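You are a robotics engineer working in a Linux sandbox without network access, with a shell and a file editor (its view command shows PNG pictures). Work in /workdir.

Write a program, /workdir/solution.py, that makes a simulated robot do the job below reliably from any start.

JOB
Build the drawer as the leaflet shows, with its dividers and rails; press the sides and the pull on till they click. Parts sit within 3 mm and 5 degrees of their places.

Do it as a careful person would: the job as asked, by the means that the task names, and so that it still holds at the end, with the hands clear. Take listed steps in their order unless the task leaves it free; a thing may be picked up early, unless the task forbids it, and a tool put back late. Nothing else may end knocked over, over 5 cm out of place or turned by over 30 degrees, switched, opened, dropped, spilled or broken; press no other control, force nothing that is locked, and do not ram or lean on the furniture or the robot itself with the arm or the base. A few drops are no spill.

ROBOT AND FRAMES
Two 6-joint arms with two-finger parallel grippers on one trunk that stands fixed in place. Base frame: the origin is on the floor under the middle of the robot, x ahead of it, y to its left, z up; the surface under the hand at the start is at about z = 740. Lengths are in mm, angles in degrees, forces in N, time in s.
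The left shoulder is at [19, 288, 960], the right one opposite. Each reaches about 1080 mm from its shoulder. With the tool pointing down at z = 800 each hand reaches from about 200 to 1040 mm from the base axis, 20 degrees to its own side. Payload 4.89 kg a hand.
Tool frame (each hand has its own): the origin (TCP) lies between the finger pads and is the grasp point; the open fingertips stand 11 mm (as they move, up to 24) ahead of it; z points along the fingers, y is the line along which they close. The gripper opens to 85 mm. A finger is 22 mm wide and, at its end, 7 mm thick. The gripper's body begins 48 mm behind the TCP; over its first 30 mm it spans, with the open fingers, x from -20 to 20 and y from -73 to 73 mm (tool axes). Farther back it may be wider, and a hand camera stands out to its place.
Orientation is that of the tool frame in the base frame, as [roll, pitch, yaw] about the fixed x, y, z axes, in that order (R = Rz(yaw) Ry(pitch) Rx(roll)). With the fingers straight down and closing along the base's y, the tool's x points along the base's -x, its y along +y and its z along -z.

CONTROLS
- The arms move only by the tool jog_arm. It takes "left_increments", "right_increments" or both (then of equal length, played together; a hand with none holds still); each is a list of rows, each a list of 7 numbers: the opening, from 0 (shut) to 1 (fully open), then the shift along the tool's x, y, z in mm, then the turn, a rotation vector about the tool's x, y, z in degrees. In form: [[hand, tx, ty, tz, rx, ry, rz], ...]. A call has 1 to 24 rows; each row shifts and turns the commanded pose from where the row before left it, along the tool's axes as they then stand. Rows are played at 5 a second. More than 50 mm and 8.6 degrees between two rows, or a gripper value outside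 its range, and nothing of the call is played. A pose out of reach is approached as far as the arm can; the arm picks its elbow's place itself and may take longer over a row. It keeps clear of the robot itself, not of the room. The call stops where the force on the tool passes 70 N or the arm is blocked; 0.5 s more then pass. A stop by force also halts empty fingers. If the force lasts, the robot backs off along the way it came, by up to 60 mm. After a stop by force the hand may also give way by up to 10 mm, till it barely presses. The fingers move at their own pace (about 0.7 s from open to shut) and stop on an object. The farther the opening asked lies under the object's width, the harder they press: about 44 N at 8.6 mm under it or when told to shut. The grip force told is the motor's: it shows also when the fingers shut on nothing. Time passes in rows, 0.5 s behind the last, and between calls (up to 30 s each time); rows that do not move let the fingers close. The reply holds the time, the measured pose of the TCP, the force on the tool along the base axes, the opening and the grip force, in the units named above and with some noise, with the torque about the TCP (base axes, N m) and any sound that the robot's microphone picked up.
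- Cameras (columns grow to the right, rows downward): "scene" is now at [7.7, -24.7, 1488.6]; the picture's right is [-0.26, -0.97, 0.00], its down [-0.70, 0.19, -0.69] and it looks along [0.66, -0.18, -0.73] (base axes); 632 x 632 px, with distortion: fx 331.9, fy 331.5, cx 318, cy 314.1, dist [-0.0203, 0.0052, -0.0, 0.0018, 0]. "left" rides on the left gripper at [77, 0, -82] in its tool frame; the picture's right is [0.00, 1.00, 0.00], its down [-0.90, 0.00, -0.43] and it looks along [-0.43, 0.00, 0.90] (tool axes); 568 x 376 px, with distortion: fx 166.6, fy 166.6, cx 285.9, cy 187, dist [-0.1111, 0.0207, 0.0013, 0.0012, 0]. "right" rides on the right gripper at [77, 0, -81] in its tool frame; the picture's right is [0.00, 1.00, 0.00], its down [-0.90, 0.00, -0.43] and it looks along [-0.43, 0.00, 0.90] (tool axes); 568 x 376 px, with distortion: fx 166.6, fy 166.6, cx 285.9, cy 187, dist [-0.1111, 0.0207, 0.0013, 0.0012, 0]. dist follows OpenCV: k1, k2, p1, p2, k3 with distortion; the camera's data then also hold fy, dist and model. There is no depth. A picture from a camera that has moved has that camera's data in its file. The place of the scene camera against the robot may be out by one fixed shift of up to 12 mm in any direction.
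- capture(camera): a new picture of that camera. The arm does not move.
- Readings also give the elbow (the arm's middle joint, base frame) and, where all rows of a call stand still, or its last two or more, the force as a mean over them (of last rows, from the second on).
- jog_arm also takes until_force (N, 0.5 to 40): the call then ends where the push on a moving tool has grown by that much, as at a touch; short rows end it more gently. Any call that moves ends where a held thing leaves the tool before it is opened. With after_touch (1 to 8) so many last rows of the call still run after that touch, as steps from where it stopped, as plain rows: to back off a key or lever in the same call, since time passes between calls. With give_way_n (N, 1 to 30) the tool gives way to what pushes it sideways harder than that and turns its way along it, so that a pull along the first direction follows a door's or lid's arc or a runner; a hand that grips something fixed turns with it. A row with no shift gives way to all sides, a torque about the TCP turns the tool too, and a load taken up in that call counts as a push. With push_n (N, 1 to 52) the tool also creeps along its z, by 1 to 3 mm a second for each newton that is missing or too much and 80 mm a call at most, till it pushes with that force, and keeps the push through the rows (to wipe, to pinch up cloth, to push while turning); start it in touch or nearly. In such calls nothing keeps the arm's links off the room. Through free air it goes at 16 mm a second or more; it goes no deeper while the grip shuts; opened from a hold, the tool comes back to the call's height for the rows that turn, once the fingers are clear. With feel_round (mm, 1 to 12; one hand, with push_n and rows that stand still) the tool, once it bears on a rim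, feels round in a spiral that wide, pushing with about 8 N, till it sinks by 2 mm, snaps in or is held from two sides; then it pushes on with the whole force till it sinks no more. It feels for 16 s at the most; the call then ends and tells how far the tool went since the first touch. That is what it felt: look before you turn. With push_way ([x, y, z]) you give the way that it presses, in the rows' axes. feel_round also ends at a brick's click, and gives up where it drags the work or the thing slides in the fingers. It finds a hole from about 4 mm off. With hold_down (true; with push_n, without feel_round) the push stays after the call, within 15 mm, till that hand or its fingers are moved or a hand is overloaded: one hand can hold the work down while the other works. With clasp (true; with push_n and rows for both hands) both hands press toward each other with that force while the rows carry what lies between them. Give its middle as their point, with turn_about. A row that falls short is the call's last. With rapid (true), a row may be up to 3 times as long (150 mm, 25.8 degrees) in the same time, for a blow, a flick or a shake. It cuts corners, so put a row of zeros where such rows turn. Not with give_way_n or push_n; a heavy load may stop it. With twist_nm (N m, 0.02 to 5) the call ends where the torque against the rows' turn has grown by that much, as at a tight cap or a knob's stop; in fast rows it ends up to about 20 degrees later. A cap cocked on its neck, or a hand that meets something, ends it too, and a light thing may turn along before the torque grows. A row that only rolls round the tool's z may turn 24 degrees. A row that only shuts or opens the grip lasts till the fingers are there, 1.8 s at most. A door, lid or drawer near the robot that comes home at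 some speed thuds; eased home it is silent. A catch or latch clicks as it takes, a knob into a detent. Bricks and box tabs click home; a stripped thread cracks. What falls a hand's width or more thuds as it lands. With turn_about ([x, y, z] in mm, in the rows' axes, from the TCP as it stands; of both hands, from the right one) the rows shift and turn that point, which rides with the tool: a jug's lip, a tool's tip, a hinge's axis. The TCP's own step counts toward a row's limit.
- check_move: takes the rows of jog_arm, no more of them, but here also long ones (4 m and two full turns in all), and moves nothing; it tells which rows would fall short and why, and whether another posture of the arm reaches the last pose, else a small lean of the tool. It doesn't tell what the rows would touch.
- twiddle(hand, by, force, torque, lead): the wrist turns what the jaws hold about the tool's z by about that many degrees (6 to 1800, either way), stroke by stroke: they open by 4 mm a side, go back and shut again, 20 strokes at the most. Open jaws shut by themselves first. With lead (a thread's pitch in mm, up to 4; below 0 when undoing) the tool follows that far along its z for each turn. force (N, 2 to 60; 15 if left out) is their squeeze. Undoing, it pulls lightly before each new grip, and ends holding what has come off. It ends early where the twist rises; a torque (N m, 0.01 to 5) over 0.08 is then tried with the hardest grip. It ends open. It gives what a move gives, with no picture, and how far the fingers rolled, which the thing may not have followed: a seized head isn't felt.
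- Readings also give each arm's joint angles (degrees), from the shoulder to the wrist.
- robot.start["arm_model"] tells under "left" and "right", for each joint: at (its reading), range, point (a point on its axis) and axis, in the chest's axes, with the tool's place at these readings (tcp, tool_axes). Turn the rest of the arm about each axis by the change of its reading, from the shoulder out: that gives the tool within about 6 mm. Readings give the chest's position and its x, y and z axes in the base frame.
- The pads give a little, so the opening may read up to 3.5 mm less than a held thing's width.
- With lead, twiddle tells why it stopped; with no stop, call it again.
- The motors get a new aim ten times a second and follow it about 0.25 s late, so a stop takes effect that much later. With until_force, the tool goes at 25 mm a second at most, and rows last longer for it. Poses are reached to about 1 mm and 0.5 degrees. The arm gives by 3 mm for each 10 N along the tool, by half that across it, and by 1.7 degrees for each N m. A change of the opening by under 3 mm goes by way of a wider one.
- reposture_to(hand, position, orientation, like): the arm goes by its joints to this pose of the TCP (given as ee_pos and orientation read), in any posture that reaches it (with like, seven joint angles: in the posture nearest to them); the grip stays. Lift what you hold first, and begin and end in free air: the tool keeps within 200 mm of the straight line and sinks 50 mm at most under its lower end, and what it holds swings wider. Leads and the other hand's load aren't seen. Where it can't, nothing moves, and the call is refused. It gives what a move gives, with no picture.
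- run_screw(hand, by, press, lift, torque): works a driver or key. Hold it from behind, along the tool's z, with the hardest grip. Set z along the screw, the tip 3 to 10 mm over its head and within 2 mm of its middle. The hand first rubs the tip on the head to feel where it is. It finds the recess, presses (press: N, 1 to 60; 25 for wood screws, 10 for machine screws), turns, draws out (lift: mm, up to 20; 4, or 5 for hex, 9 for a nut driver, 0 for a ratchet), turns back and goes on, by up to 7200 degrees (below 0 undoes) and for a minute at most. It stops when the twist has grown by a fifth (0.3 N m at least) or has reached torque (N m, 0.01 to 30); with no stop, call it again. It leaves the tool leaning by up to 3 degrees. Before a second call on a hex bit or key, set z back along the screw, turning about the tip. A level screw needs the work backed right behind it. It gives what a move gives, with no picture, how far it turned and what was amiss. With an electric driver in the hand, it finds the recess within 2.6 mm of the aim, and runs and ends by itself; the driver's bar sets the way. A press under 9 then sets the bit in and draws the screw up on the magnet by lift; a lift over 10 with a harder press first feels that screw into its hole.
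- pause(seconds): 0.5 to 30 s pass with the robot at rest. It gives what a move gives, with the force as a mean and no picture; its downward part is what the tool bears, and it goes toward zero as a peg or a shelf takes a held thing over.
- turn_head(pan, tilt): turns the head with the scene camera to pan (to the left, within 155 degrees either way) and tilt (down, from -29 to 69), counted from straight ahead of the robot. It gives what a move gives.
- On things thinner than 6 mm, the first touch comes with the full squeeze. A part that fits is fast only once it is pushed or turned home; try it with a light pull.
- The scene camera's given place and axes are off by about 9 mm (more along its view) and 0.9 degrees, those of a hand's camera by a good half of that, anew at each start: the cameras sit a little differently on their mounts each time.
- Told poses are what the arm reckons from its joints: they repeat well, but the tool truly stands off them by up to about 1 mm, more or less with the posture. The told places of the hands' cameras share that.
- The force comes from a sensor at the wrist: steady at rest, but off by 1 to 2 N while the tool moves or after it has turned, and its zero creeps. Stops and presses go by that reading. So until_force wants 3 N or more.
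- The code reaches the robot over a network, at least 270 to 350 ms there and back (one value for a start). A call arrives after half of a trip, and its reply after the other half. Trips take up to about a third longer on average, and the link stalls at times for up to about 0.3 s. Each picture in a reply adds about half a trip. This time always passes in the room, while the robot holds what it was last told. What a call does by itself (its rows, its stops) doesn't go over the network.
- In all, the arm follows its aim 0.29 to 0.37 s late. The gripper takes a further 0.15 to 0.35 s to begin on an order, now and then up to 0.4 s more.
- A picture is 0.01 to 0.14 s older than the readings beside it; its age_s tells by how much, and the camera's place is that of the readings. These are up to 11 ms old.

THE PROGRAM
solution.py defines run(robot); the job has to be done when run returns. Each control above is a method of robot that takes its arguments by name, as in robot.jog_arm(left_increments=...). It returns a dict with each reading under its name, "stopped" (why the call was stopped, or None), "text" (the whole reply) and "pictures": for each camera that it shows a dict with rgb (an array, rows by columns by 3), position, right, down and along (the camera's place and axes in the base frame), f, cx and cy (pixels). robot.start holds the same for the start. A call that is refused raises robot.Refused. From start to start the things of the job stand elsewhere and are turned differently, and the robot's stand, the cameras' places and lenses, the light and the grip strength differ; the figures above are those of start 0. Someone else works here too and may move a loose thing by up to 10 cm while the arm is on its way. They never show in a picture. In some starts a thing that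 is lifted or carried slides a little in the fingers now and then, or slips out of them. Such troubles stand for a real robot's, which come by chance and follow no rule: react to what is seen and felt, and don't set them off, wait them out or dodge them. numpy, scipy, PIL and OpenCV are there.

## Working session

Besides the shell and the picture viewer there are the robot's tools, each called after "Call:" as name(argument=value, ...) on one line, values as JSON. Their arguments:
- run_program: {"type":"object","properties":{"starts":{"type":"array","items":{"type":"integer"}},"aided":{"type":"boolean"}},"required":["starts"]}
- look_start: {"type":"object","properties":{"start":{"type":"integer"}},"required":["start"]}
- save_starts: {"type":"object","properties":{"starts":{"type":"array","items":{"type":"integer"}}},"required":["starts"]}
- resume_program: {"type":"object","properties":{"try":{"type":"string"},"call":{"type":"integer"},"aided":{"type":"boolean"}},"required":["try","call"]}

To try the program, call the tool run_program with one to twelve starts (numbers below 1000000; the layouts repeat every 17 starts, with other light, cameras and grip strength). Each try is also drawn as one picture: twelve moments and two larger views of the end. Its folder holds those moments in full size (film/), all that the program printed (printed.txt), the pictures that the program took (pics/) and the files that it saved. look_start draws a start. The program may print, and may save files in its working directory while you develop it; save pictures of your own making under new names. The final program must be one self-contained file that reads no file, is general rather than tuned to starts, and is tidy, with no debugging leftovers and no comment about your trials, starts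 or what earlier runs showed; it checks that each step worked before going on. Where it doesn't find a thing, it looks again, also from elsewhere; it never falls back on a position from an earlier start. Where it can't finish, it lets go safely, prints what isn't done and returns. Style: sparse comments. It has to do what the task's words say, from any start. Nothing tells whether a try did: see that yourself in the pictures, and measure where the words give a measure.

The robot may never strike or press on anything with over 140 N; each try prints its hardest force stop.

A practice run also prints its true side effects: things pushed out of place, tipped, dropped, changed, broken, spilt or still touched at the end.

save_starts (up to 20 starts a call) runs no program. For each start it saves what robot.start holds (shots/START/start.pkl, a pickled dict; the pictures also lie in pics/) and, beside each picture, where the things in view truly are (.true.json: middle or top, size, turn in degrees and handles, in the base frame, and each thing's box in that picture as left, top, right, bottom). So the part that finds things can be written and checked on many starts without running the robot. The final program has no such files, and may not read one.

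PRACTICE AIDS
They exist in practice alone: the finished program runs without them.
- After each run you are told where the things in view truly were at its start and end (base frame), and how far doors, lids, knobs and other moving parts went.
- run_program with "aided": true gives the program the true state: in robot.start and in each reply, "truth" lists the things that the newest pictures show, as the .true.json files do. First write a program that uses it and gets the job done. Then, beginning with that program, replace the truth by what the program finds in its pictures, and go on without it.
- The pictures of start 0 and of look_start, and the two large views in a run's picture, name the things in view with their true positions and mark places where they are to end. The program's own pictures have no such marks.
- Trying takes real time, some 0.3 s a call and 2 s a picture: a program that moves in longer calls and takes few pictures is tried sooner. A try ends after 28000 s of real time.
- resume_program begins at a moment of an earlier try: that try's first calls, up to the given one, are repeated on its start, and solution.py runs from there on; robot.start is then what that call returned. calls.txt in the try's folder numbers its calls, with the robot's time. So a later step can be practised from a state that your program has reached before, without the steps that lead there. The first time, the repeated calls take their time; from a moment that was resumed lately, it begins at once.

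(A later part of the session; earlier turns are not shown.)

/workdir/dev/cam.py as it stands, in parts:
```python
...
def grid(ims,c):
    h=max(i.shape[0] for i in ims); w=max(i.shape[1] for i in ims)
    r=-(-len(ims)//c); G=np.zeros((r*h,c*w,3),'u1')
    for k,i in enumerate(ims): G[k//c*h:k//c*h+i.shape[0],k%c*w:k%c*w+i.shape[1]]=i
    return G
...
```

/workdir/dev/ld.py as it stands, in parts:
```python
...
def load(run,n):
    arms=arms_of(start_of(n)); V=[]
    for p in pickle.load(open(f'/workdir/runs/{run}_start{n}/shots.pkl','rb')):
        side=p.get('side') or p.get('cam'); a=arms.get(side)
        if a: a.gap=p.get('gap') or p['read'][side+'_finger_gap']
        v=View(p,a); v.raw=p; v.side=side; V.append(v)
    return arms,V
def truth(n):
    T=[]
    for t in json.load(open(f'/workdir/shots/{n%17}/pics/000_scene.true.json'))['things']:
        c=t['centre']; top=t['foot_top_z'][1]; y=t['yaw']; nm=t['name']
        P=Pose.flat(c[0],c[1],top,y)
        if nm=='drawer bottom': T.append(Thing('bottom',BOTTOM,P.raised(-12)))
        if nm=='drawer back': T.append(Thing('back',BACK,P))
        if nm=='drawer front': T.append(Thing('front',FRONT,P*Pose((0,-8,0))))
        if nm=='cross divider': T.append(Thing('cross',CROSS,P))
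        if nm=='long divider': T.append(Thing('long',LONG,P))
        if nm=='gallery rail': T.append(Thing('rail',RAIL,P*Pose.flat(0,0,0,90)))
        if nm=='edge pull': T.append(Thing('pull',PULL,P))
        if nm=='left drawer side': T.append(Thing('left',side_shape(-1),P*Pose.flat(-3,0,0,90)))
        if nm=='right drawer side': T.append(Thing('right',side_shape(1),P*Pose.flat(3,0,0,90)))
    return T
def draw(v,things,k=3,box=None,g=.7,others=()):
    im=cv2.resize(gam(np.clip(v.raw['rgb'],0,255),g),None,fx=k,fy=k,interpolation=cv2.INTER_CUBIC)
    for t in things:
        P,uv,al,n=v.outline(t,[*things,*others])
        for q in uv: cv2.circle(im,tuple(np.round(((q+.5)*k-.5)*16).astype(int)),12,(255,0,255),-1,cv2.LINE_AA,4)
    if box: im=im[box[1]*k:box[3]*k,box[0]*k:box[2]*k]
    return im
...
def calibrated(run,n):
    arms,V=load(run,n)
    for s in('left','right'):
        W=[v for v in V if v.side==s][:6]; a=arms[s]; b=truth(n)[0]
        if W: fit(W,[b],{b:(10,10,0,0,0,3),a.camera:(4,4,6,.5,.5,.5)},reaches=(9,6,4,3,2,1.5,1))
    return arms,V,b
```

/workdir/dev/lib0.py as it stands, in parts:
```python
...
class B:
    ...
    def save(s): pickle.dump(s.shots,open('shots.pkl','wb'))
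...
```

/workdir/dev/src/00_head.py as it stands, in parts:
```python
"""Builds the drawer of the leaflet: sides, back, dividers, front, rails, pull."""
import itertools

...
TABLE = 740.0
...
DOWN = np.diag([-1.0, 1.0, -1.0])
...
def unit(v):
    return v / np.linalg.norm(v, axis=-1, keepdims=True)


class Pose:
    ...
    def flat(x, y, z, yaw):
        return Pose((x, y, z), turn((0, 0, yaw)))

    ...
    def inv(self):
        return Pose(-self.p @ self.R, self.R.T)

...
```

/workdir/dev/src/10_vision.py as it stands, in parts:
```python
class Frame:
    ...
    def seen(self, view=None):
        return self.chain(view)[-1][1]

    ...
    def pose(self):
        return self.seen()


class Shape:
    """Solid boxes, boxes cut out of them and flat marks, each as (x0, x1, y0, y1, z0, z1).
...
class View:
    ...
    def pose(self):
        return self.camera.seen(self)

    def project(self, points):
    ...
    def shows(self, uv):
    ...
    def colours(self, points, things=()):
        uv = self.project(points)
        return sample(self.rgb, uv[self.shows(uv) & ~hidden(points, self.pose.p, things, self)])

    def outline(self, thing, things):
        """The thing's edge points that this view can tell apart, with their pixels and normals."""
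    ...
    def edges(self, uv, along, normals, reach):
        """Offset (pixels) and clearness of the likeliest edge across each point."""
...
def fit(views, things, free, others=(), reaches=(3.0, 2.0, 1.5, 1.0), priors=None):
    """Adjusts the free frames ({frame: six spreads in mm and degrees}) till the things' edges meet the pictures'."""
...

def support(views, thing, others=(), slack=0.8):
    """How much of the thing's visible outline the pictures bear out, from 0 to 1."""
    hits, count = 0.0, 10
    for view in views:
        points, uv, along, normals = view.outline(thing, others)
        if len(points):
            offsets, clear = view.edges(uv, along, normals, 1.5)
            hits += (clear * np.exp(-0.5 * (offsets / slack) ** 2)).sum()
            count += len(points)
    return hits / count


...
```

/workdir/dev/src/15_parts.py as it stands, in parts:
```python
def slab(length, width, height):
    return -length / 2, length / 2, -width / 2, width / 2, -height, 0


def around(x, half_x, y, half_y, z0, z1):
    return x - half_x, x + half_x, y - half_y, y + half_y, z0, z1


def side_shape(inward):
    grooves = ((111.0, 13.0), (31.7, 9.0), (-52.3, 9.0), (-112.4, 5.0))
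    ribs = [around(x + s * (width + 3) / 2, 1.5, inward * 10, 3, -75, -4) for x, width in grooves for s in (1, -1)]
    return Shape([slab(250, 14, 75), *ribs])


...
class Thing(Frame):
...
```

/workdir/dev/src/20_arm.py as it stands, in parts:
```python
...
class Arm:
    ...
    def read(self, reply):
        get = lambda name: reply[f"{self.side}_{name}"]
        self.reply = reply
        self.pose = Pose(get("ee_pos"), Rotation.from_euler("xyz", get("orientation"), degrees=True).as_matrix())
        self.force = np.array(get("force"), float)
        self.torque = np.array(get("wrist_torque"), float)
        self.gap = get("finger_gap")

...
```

View /workdir/view/a.png

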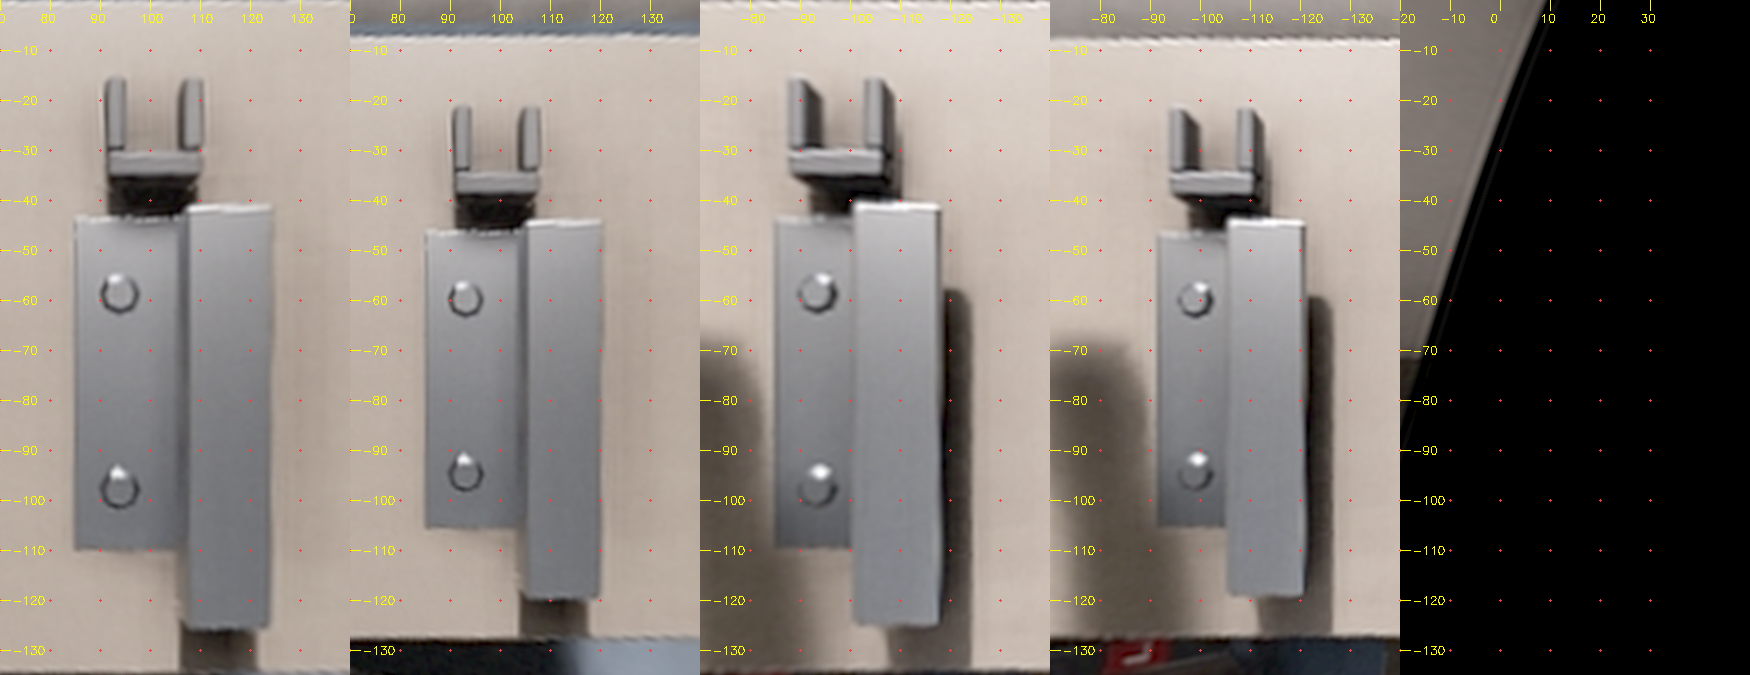

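```bash
cd /workdir && cat >> dev/ld.py <<'EOF'
def dims(jobs,make,x,reaches=(3,2,1.5,1,1),sig=1.5):
    """jobs: (views, thing, free, others); make(**x) -> Shape, or list of Shapes matching jobs"""
    names=list(x); x0=np.array([x[k] for k in names],float); x=x0.copy()
    def shapes(x):
        s=make(**dict(zip(names,x))); return s if isinstance(s,list) else [s]*len(jobs)
    for reach in reaches:
        S=shapes(x); D=[]
        for k in range(len(x)):
            for e in(1e-3,-1e-3):
                S2=shapes(x+e*np.eye(len(x))[k])
                if all(len(a.points)==len(b.points) for a,b in zip(S,S2)):break
            Dk=[]
            for a,b in zip(S,S2):
                from scipy.spatial import cKDTree
                d,i=cKDTree(b.points).query(a.points); Dk.append(np.where(d[:,None]<.01,(b.points[i]-a.points)/e,0))
            D.append(Dk)
        A=np.eye(len(x))/sig**2; g=-(x-x0)/sig**2
        for j,(W,t,free,others) in enumerate(jobs):
            t.shape=S[j]
            if free: fit(W,[t],free,others,reaches=(reach,))
            from scipy.spatial import cKDTree
            tree=cKDTree(t.shape.points)
            for v in W:
                P,uv,al,n=v.outline(t,others)
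                if not len(P): continue
                off,cl=v.edges(uv,al,n,reach); i=tree.query(t.seen(v).inv()(P))[1]
                J=np.stack([((v.project(P+.1*D[k][j][i]@t.seen(v).R.T)-uv)*n).sum(1)/.1 for k in range(len(x))],1)
                w=cl/(1+(2*off/reach)**2)**2
                A+=J.T@(J*w[:,None]); g+=J.T@(w*off)
        x=x+np.linalg.solve(A,g)
    sd=np.sqrt(np.diag(np.linalg.inv(A)))*.5
    print('  '.join(f'{k}={v:.2f}({s:.2f})' for k,v,s in zip(names,x,sd)))
    for j,S in zip(jobs,shapes(x)): j[1].shape=S
EOF
cat > dev/t3.py <<'EOF'
exec(open('/workdir/dev/ld.py').read())
def held(run,cal,i0,i1,depth,yaw=0):
    arms,V=load(run,0); a=arms['left']; a.camera.local=a.mount*cal
    arms['right'].read(V[i0].raw['read']); H=arms['right'].pose
    return V[i0:i1],H*Pose((0,0,0),DOWN)*Pose.flat(0,0,depth,yaw)
arms,V=load('008',0); a=arms['left']; b=truth(0)[0]
fit(V[:9],[b],{b:(10,10,0,0,0,3),a.camera:(4,4,6,.5,.5,.5)},reaches=(9,6,4,3,2,1.5,1)); cal=a.mount.inv()*a.camera.local
def fr(L,T,H,t0,t1,ty0,ty1,tz0,tz1,p0,py,pz1,cx,ci,co,cy,cz0,cf,cz1):
    s=[slab(L,T,H)];c=[]
    for m in(1,-1):
        s+=[(m*t0,m*t1,ty0,ty1,-tz0,-tz1),(m*p0,m*t0,T/2,py,-tz0,-pz1),(m*t0,m*(t0+3),T/2,ty0,-tz0,-pz1),around(m*cx,co,(cy+T/2)/2,(cy-T/2)/2,-cz0,-cz1)]
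        c+=[around(m*cx,ci,(cy+T/2)/2,(cy-T/2)/2,-cz0,-cf)]
    return Shape(s,c)
W,P=held('008',cal,16,25,6); f=Thing('f',FRONT,P)
fit(W,[f],{f:(5,5,5,1,1,1)},reaches=(9,6,4,3,2,1.5,1))
free=lambda t,W:{t:(2,2,2,.5,.5,.5),**{v.hand:(.2,.2,.2,.03,.03,.03) for v in W}}
dims([(W,f,free(f,W),[])],fr,dict(L=300,T=18,H=134,t0=105.5,t1=120.5,ty0=20,ty1=24,tz0=44,tz1=119.5,p0=85,py=11,pz1=110,cx=100.5,ci=5.5,co=8.5,cy=19,cz0=20,cf=34,cz1=38))
ims=[draw(W[1],[f],4,(200,80,400,200)),draw(W[4],[f],4,(220,90,420,210))]
W,P=held('008',cal,27,30,6); f=Thing('f',BACK,P)
for yaw in(0,180):
    f.local=P*Pose.flat(0,0,0,yaw); fit(W,[f],{f:(5,5,5,1,1,1)},reaches=(9,6,4,3,2,1.5,1)); print(support(W,f),end=' ')
    dims([(W,f,free(f,W),[])],lambda L,T,H,x,w,d,h:Shape([slab(L,T,H)],[(m*x-w,m*x+w,-T/2,d-T/2,-h,0) for m in(1,-1)]),dict(L=241,T=12,H=100,x=101,w=5.5,d=6,h=14))
def sd(L,T,H,ry,rz,rb,g0,g1,g2,g3,w0,w1,w3,rw):
    ribs=[(x+s*w/2,x+s*(w/2+rw),T/2,ry,-rb,-rz) for x,w in((g0,w0),(g1,w1),(g2,w1),(g3,w3)) for s in(1,-1)]
    return Shape([slab(L,T,H),*ribs])
W,P=held('007',cal,2,14,6); best=[]
for yaw in(0,180):
    f=Thing('f',side_shape(1),P*Pose.flat(0,0,0,yaw)); fit(W,[f],{f:(5,5,5,1,1,1)},reaches=(9,6,4,3,2,1.5,1)); best.append((support(W,f),f))
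f=max(best,key=lambda b:b[0])[1]; print([b[0] for b in best])
dims([(W,f,free(f,W),[])],sd,dict(L=250,T=14,H=75,ry=13,rz=4,rb=74.9,g0=111,g1=31.7,g2=-52.3,g3=-112.4,w0=13,w1=9,w3=5,rw=3))
ims+=[draw(W[1],[f],4,(200,60,400,180),.5),draw(W[4],[f],4,(200,60,400,180),.5)]
save('a',grid(ims,2))
EOF
python3 dev/t3.py
```

```text
L=299.94(0.07)  T=17.94(0.11)  H=134.12(0.05)  t0=105.42(0.06)  t1=120.65(0.09)  ty0=20.24(0.33)  ty1=24.35(0.14)  tz0=44.03(0.09)  tz1=119.19(0.12)  p0=85.19(0.06)  py=10.64(0.14)  pz1=109.52(0.11)  cx=100.27(0.06)  ci=5.69(0.11)  co=8.64(0.07)  cy=19.42(0.14)  cz0=19.48(0.18)  cf=34.04(0.21)  cz1=37.31(0.10)
0.779867795568318 L=240.94(0.17)  T=12.16(0.25)  H=99.89(0.07)  x=101.00(0.75)  w=5.50(0.75)  d=6.00(0.75)  h=14.00(0.75)
0.7451012772868002 L=241.00(0.16)  T=12.00(0.26)  H=99.96(0.07)  x=101.05(0.63)  w=5.46(0.63)  d=6.00(0.75)  h=13.60(0.24)
[np.float64(0.38801464715560147), np.float64(0.39252439650085863)]
L=250.28(0.17)  T=13.53(0.18)  H=75.02(0.04)  ry=13.00(0.75)  rz=4.00(0.75)  rb=75.10(0.29)  g0=111.20(0.41)  g1=31.85(0.28)  g2=-52.33(0.53)  g3=-112.40(0.75)  w0=12.98(0.65)  w1=8.95(0.50)  w3=5.00(0.75)  rw=2.97(0.37)
```

View /workdir/view/a.png

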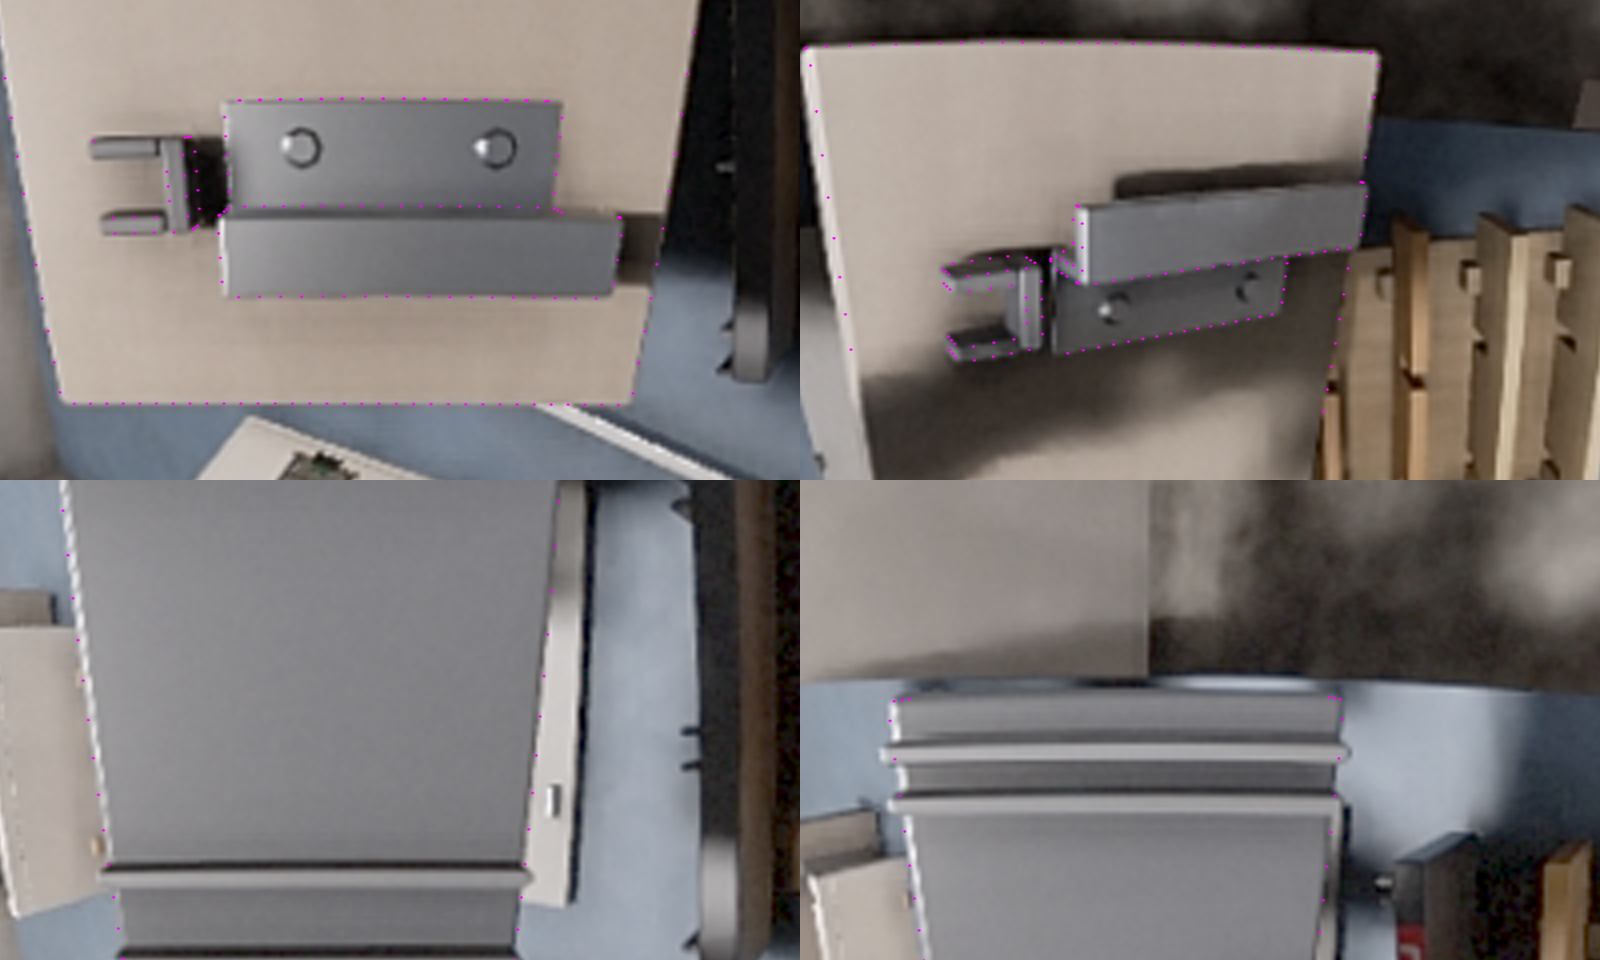

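```bash
cd /workdir && python3 - <<'EOF'
s=open('dev/t3.py').read()
s=s.replace("f=max(best,key=lambda b:b[0])[1]","f=best[0][1]").replace("rz=4,rb=74.9","rz=2,rb=74.9")
s=s.replace("def sd(","ims=[draw(W[0],[f],4,(180,0,380,120),1),draw(W[1],[f],4,(180,80,380,200),1)]\ndef sd(")
open('dev/t3.py','w').write(s)
EOF
python3 dev/t3.py | tail -1
```

```text
L=250.46(0.20)  T=13.33(0.11)  H=75.09(0.04)  ry=12.73(0.04)  rz=1.46(0.07)  rb=74.89(0.05)  g0=111.20(0.04)  g1=31.72(0.02)  g2=-51.97(0.03)  g3=-112.58(0.02)  w0=13.55(0.08)  w1=9.57(0.04)  w3=5.52(0.05)  rw=2.53(0.03)
```

View /workdir/view/a.png

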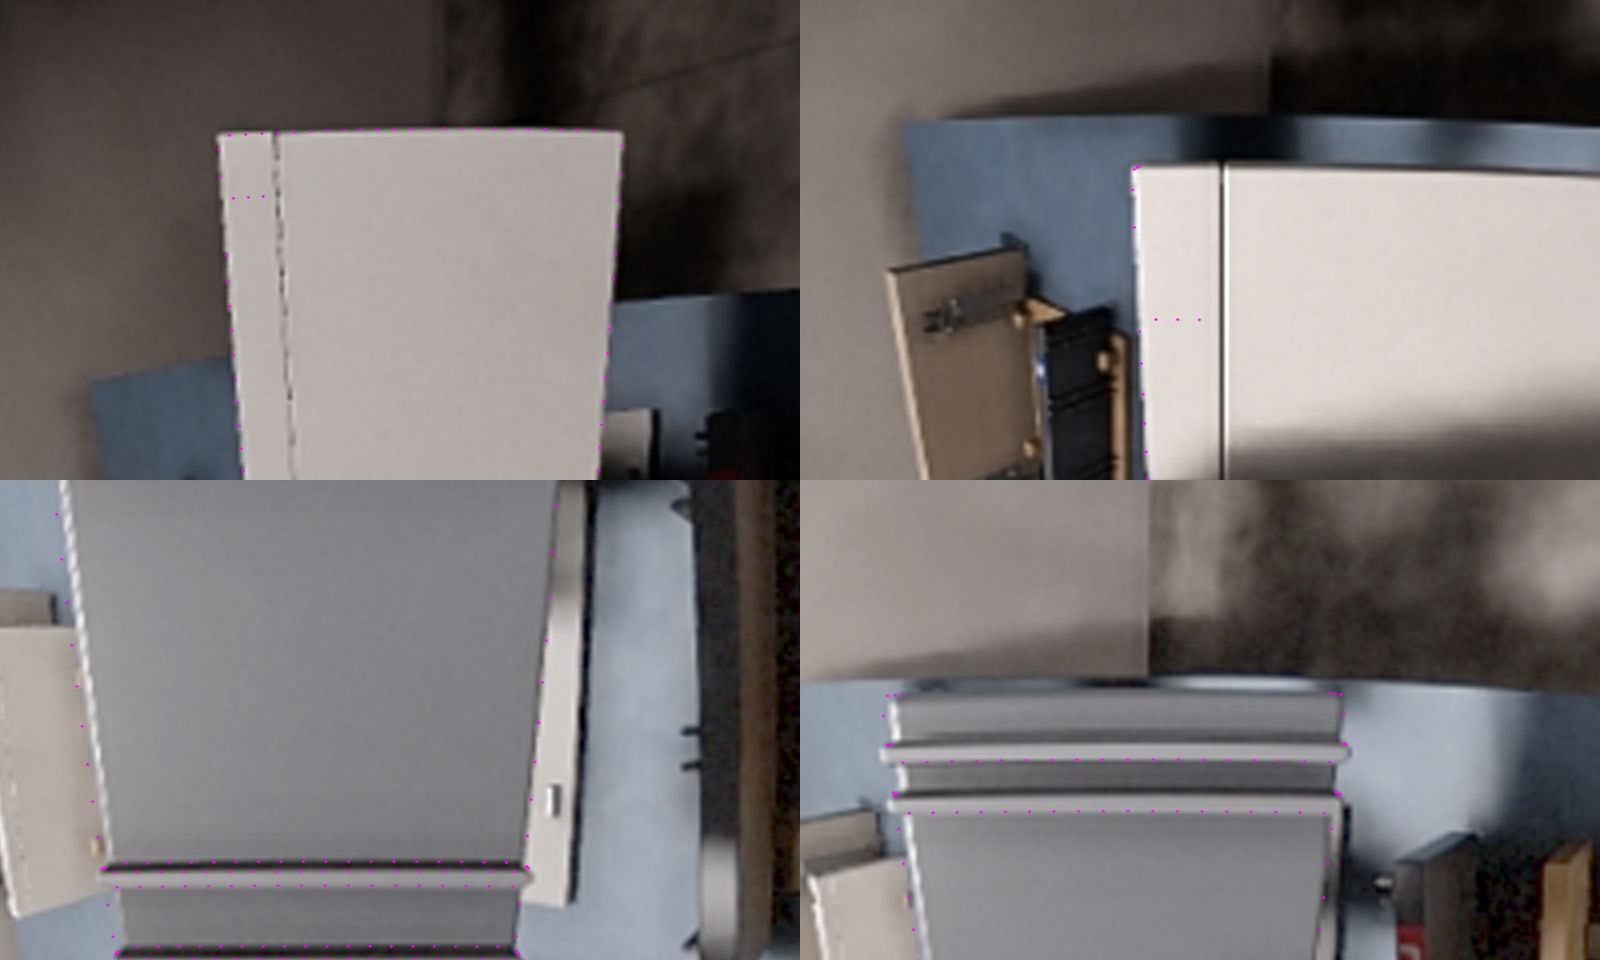

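```bash
cd /workdir && python3 - <<'EOF'
p='dev/src/10_vision.py'; s=open(p).read()
s=s[:s.index("def support(")]+'''def agreement(views, thing, others=()):
    """For each visible edge point of the thing, how well the pictures bear it out (0 to 1)."""
    scores = [np.zeros(0)]
    for view in views:
        points, uv, along, normals = view.outline(thing, others)
        if len(points):
            offsets, clear = view.edges(uv, along, normals, 1.5)
            scores.append(clear * np.exp(-0.5 * (offsets / 0.8) ** 2))
    return np.concatenate(scores)


def support(views, thing, others=()):
    scores = agreement(views, thing, others)
    return scores.sum() / (len(scores) + 10)


def edge_field(views, frame, xs, ys):
    """The edges that the views show on a plane, as double-angle vectors averaged over the views."""
    coarse = frame(np.stack([*np.meshgrid(xs[::4], ys[::4]), np.zeros((len(ys[::4]), len(xs[::4])))], -1))
    index = np.stack(np.meshgrid(np.arange(len(xs)), np.arange(len(ys))), -1).astype("f4") / 4
    spread = lambda values: cv2.remap(values.astype("f4"), index, None, cv2.INTER_LINEAR, borderMode=cv2.BORDER_REPLICATE)
    field, total = 0.0, 0.0
    for view in views:
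        uv = view.project(coarse)
        shown = cv2.erode(view.shows(uv).astype("u1"), np.ones((3, 3)))
        weight = spread(shown * np.maximum(unit(view.pose.p - coarse)[..., 2], 0) ** 3)
        flat = cv2.remap(view.log, spread(uv), None, cv2.INTER_CUBIC)
        gx, gy = (cv2.Sobel(flat, cv2.CV_32F, *order, scale=0.125) for order in ((1, 0), (0, 1)))
        xx, yy, xy = (cv2.transform(a * b, np.ones((1, 3))) for a, b in ((gx, gx), (gy, gy), (gx, gy)))
        field = field + weight * (xx - yy + 2j * xy) / (cv2.dilate(xx + yy, np.ones((3, 3))) + 0.002)
        total = total + weight
    return field / (total + 0.15 * total.max() + 1e-6)


def outlines(views, area, half, z, size, count, cell=2.0):
    """Poses of level rectangles of this size at height z that the views agree on, best first."""
    xs, ys = (np.arange(-h, h + 1, cell) for h in half)
    frame = Pose((*area.p[:2], z), area.R)
    field = edge_field(views, frame, xs, ys)
    best, best_yaw = np.full(field.shape, -1.0), np.zeros(field.shape)
    radius = int(np.hypot(size[0], size[1]) / 2 / cell) + 2
    x, y = np.meshgrid(*[np.arange(-radius, radius + 1, dtype="f4") * cell] * 2)
    for yaw in np.linspace(0, np.pi, int(1.6 * radius), endpoint=False):
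        a = np.abs(x * np.cos(yaw) + y * np.sin(yaw)) - size[0] / 2
        b = np.abs(y * np.cos(yaw) - x * np.sin(yaw)) - size[1] / 2
        flanks, ends = np.maximum(1 - np.abs(b) / cell, 0) * (a < 0), np.maximum(1 - np.abs(a) / cell, 0) * (b < 0)
        kernel = 0.25 * ends / ends.sum() - 0.75 * flanks / flanks.sum()
        score = cv2.filter2D((field * np.exp(-2j * yaw)).real.astype("f4"), -1, kernel.astype("f4"),
                             borderType=cv2.BORDER_CONSTANT)
        best_yaw[score > best] = yaw
        best = np.maximum(best, score)
    poses, grid = [], np.stack([*np.meshgrid(xs, ys), np.zeros(field.shape)], -1)
    for _ in range(count):
        row, column = np.unravel_index(best.argmax(), best.shape)
        local = Pose.flat(xs[column], ys[row], 0, np.degrees(best_yaw[row, column]))
        poses.append(frame * local)
        near = np.abs(local.inv()(grid))
        best[(near[..., 0] < 0.15 * size[0]) & (near[..., 1] < 6 + 0.15 * size[1])] = -1
    return poses
'''
open(p,'w').write(s)
EOF
cat > dev/src/15_parts.py <<'EOF'


def slab(length, width, height):
    return -length / 2, length / 2, -width / 2, width / 2, -height, 0


def around(x, half_x, y, half_y, z0, z1):
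    return x - half_x, x + half_x, y - half_y, y + half_y, z0, z1


def row(xs, y=0.0, z=0.0):
    return np.array([(x, y, z) for x in xs], float)


def side_shape(inward):
    grooves = ((111.0, 13.0), (31.8, 9.0), (-51.9, 9.0), (-112.5, 5.0))
    ribs = [around(x + s * (width + 3) / 2, 1.5, inward * 10, 3, -75, -1.5) for x, width in grooves for s in (1, -1)]
    return Shape([slab(250, 14, 75), *ribs])


def front_shape():
    brackets = [box for s in (1, -1) for box in (
        (s * 105.5, s * 120.5, 20.2, 24.2, -119.3, -44), (s * 85, s * 105.5, 9, 10.7, -109.5, -44),
        (s * 105.5, s * 108.5, 9, 20.2, -109.5, -44), around(s * 100.3, 8.6, 14.2, 5.2, -37.3, -19.5))]
    return Shape([slab(300, 18, 134), *brackets], [around(x, 5.6, 14.2, 5.2, -34, -19.5) for x in (-100.3, 100.3)])


@dataclass(eq=False)
class Kind:
    """patches: points on the part, each set with its colour against the bottom's grey (brightness, redness, blueness)."""
    name: str
    shape: Shape
    patches: list
    count: int = 1
    either_way: bool = False
    flat: bool = False

    @property
    def tops(self):
        return [TABLE + self.shape.size[2] + floor for floor in ((0,) if self.flat else (RACK_FLOOR, 0))]


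RACK_FLOOR = 9.0
MIDDLE = row((-60, -25, 0, 25, 60))
BENCH = Kind("table", Shape([slab(1200, 680, 25)]), [])
BOTTOM = Kind("bottom", Shape([slab(270, 250, 16), *(around(x, 2, y, 8, 0, 12) for x in (-128, 128) for y in (-88, 70))]),
              [(row((-30, -20, 20, 30), -101), (0.7, -0.5, -0.3))], flat=True)
LEFT = Kind("left side", side_shape(-1), [(MIDDLE, (0.55, 0, 0.05)), (row((-97, -78)), (0.5, 0.8, 0.05))])
RIGHT = Kind("right side", side_shape(1), [(MIDDLE, (0.55, 0, 0.05)), (row((-97, -78)), (0.55, -0.3, 0.45))])
BACK = Kind("back", Shape([slab(241, 12, 100)], [around(x, 5.6, -3, 3, -14, 0) for x in (-100.3, 100.3)]),
            [(MIDDLE, (1.35, 0, 0))])
CROSS = Kind("cross divider", Shape([slab(241, 8, 60)], [around(x, 4.5, 0, 4, -30, 0) for x in (-40.3, 40.3)]),
             [(MIDDLE, (0.8, 0.27, -0.37))], 2, True)
LONG = Kind("long divider", Shape([slab(228, 8, 60)], [around(x, 4.5, 0, 4, -60, -30) for x in (-41.8, 41.8)]),
            [(MIDDLE, (1.1, 0.08, -0.17))], 2, True)
FRONT = Kind("front", front_shape(), [(MIDDLE, (0.95, 0.08, -0.1))])
RAIL = Kind("rail", Shape([slab(237, 10, 18)]), [(MIDDLE, (0.7, 0, 0.03))], 2, True, True)
PULL = Kind("pull", Shape([slab(120, 46, 19)]), [(row((-40, 0, 40)), (0.17, 0, 0.05))], 1, False, True)
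PARTS = FRONT, BACK, LEFT, RIGHT, CROSS, LONG, PULL, RAIL
HALF_TURN = Pose.flat(0, 0, 0, 180)


@dataclass(eq=False)
class Step:
    """place: from the middle of the bottom's top, y toward the back. entry: how far above it the part first can touch."""
    kind: Kind
    place: Pose
    entry: float
    clicks: bool = False


LEAFLET = [
    Step(LEFT, Pose.flat(-128, 0, 75, 90), 12, True),
    Step(RIGHT, Pose.flat(128, 0, 75, 90), 12, True),
    Step(BACK, Pose.flat(0, 111, 100, 0), 75),
    Step(CROSS, Pose.flat(0, 31.8, 60, 0), 75),
    Step(CROSS, Pose.flat(0, -51.9, 60, 0), 75),
    Step(LONG, Pose.flat(-40.3, -10, 60, 90), 100),
    Step(LONG, Pose.flat(40.3, -10, 60, 90), 100),
    Step(FRONT, Pose.flat(0, -134.6, 120, 0), 89),
    Step(RAIL, Pose.flat(-100.3, -7, 104, 90), 34),
    Step(RAIL, Pose.flat(100.3, -7, 104, 90), 34),
    Step(PULL, Pose.flat(0, -145.7, 122.5, 0), 17, True),
]


class Thing(Frame):
    def __init__(self, kind, local):
        super().__init__(local)
        self.kind, self.shape = kind, kind.shape


def tint(rgb, white):
    r, g, b = np.log((np.median(rgb, 0) + 4) / white)
    return np.array([np.exp(g), r - g, b - g])
EOF
sed -i 's/^import itertools/import itertools\nfrom dataclasses import dataclass/' dev/src/00_head.py
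python3 - <<'EOF'
import re
p='/workdir/dev/ld.py'; s=open(p).read()
s=re.sub(r"Thing\('(\w+)',(\w+),",r"Thing(\2,",s).replace("Thing('left',side_shape(-1),","Thing(LEFT,").replace("Thing('right',side_shape(1),","Thing(RIGHT,")
open(p,'w').write(s)
EOF
cat > dev/t2.py <<'EOF'
exec(open('/workdir/dev/ld.py').read())
from collections import defaultdict
C=defaultdict(list)
for n in (0,1,2,3,4,5,6,8):
    arms,V,b=calibrated('010',n); T=truth(n); T[0]=b; W=V[1:]
    white=np.median(np.concatenate([v.colours(b.pose([[x,y,0] for x in(-80,0,80) for y in(-60,0,80)]),T) for v in W]),0)
    for t in T:
        fit(W,[t],{t:(5,5,0,0,0,2)},T,reaches=(2,1.5,1))
        for k,(P,c) in enumerate(t.kind.patches):
            C[t.kind.name,k].append(tint(np.concatenate([v.colours(t.pose(P),T) for v in W]),white))
        if t.kind in(BACK,FRONT,LEFT,RIGHT):
            e=[]
            for k in(0,1):
                e.append((agreement(W,t,T)-.3).sum()); t.local=t.local*HALF_TURN
            C[t.kind.name,'flip'].append([e[0],e[0]-e[1],0])
for k,c in C.items(): print(k,np.mean(c,0),np.min(c,0),np.max(c,0))
EOF
python3 dev/t2.py
```

```text
('bottom', 0) [ 0.86 -0.53 -0.31] [ 0.77 -0.64 -0.41] [ 0.93 -0.41 -0.22]
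('back', 0) [ 1.27  0.01 -0.02] [ 1.15 -0.01 -0.06] [1.47 0.05 0.02]
('back', 'flip') [625.41  65.11   0.  ] [564.31  47.39   0.  ] [735.41  82.11   0.  ]
('front', 0) [ 0.97  0.07 -0.09] [ 0.87  0.05 -0.15] [ 1.08  0.13 -0.04]
('front', 'flip') [609.24 226.3    0.  ] [383.37 135.48   0.  ] [731.49 341.64   0.  ]
('cross divider', 0) [ 0.81  0.24 -0.37] [ 0.75  0.18 -0.42] [ 0.87  0.27 -0.34]
('long divider', 0) [ 1.05  0.08 -0.17] [ 0.93  0.05 -0.23] [ 1.15  0.12 -0.08]
('rail', 0) [ 0.73 -0.    0.01] [ 0.52 -0.07 -0.09] [0.99 0.07 0.07]
('left side', 0) [ 0.58 -0.01  0.04] [ 0.55 -0.03  0.02] [0.63 0.01 0.05]
('left side', 1) [0.38 1.02 0.05] [0.33 0.91 0.03] [0.42 1.21 0.07]
('left side', 'flip') [1107.2  549.2    0. ] [958.81 451.51   0.  ] [1267.37  682.72    0.  ]
('right side', 0) [ 0.59 -0.01  0.04] [ 0.51 -0.04  0.02] [0.73 0.03 0.06]
('right side', 1) [ 0.62 -0.31  0.41] [ 0.53 -0.4   0.27] [ 0.78 -0.24  0.51]
('right side', 'flip') [894.98 358.36   0.  ] [749.78 228.95   0.  ] [1063.35  451.93    0.  ]
('pull', 0) [0.2  0.05 0.01] [ 0.18 -0.01 -0.07] [0.24 0.11 0.09]
```

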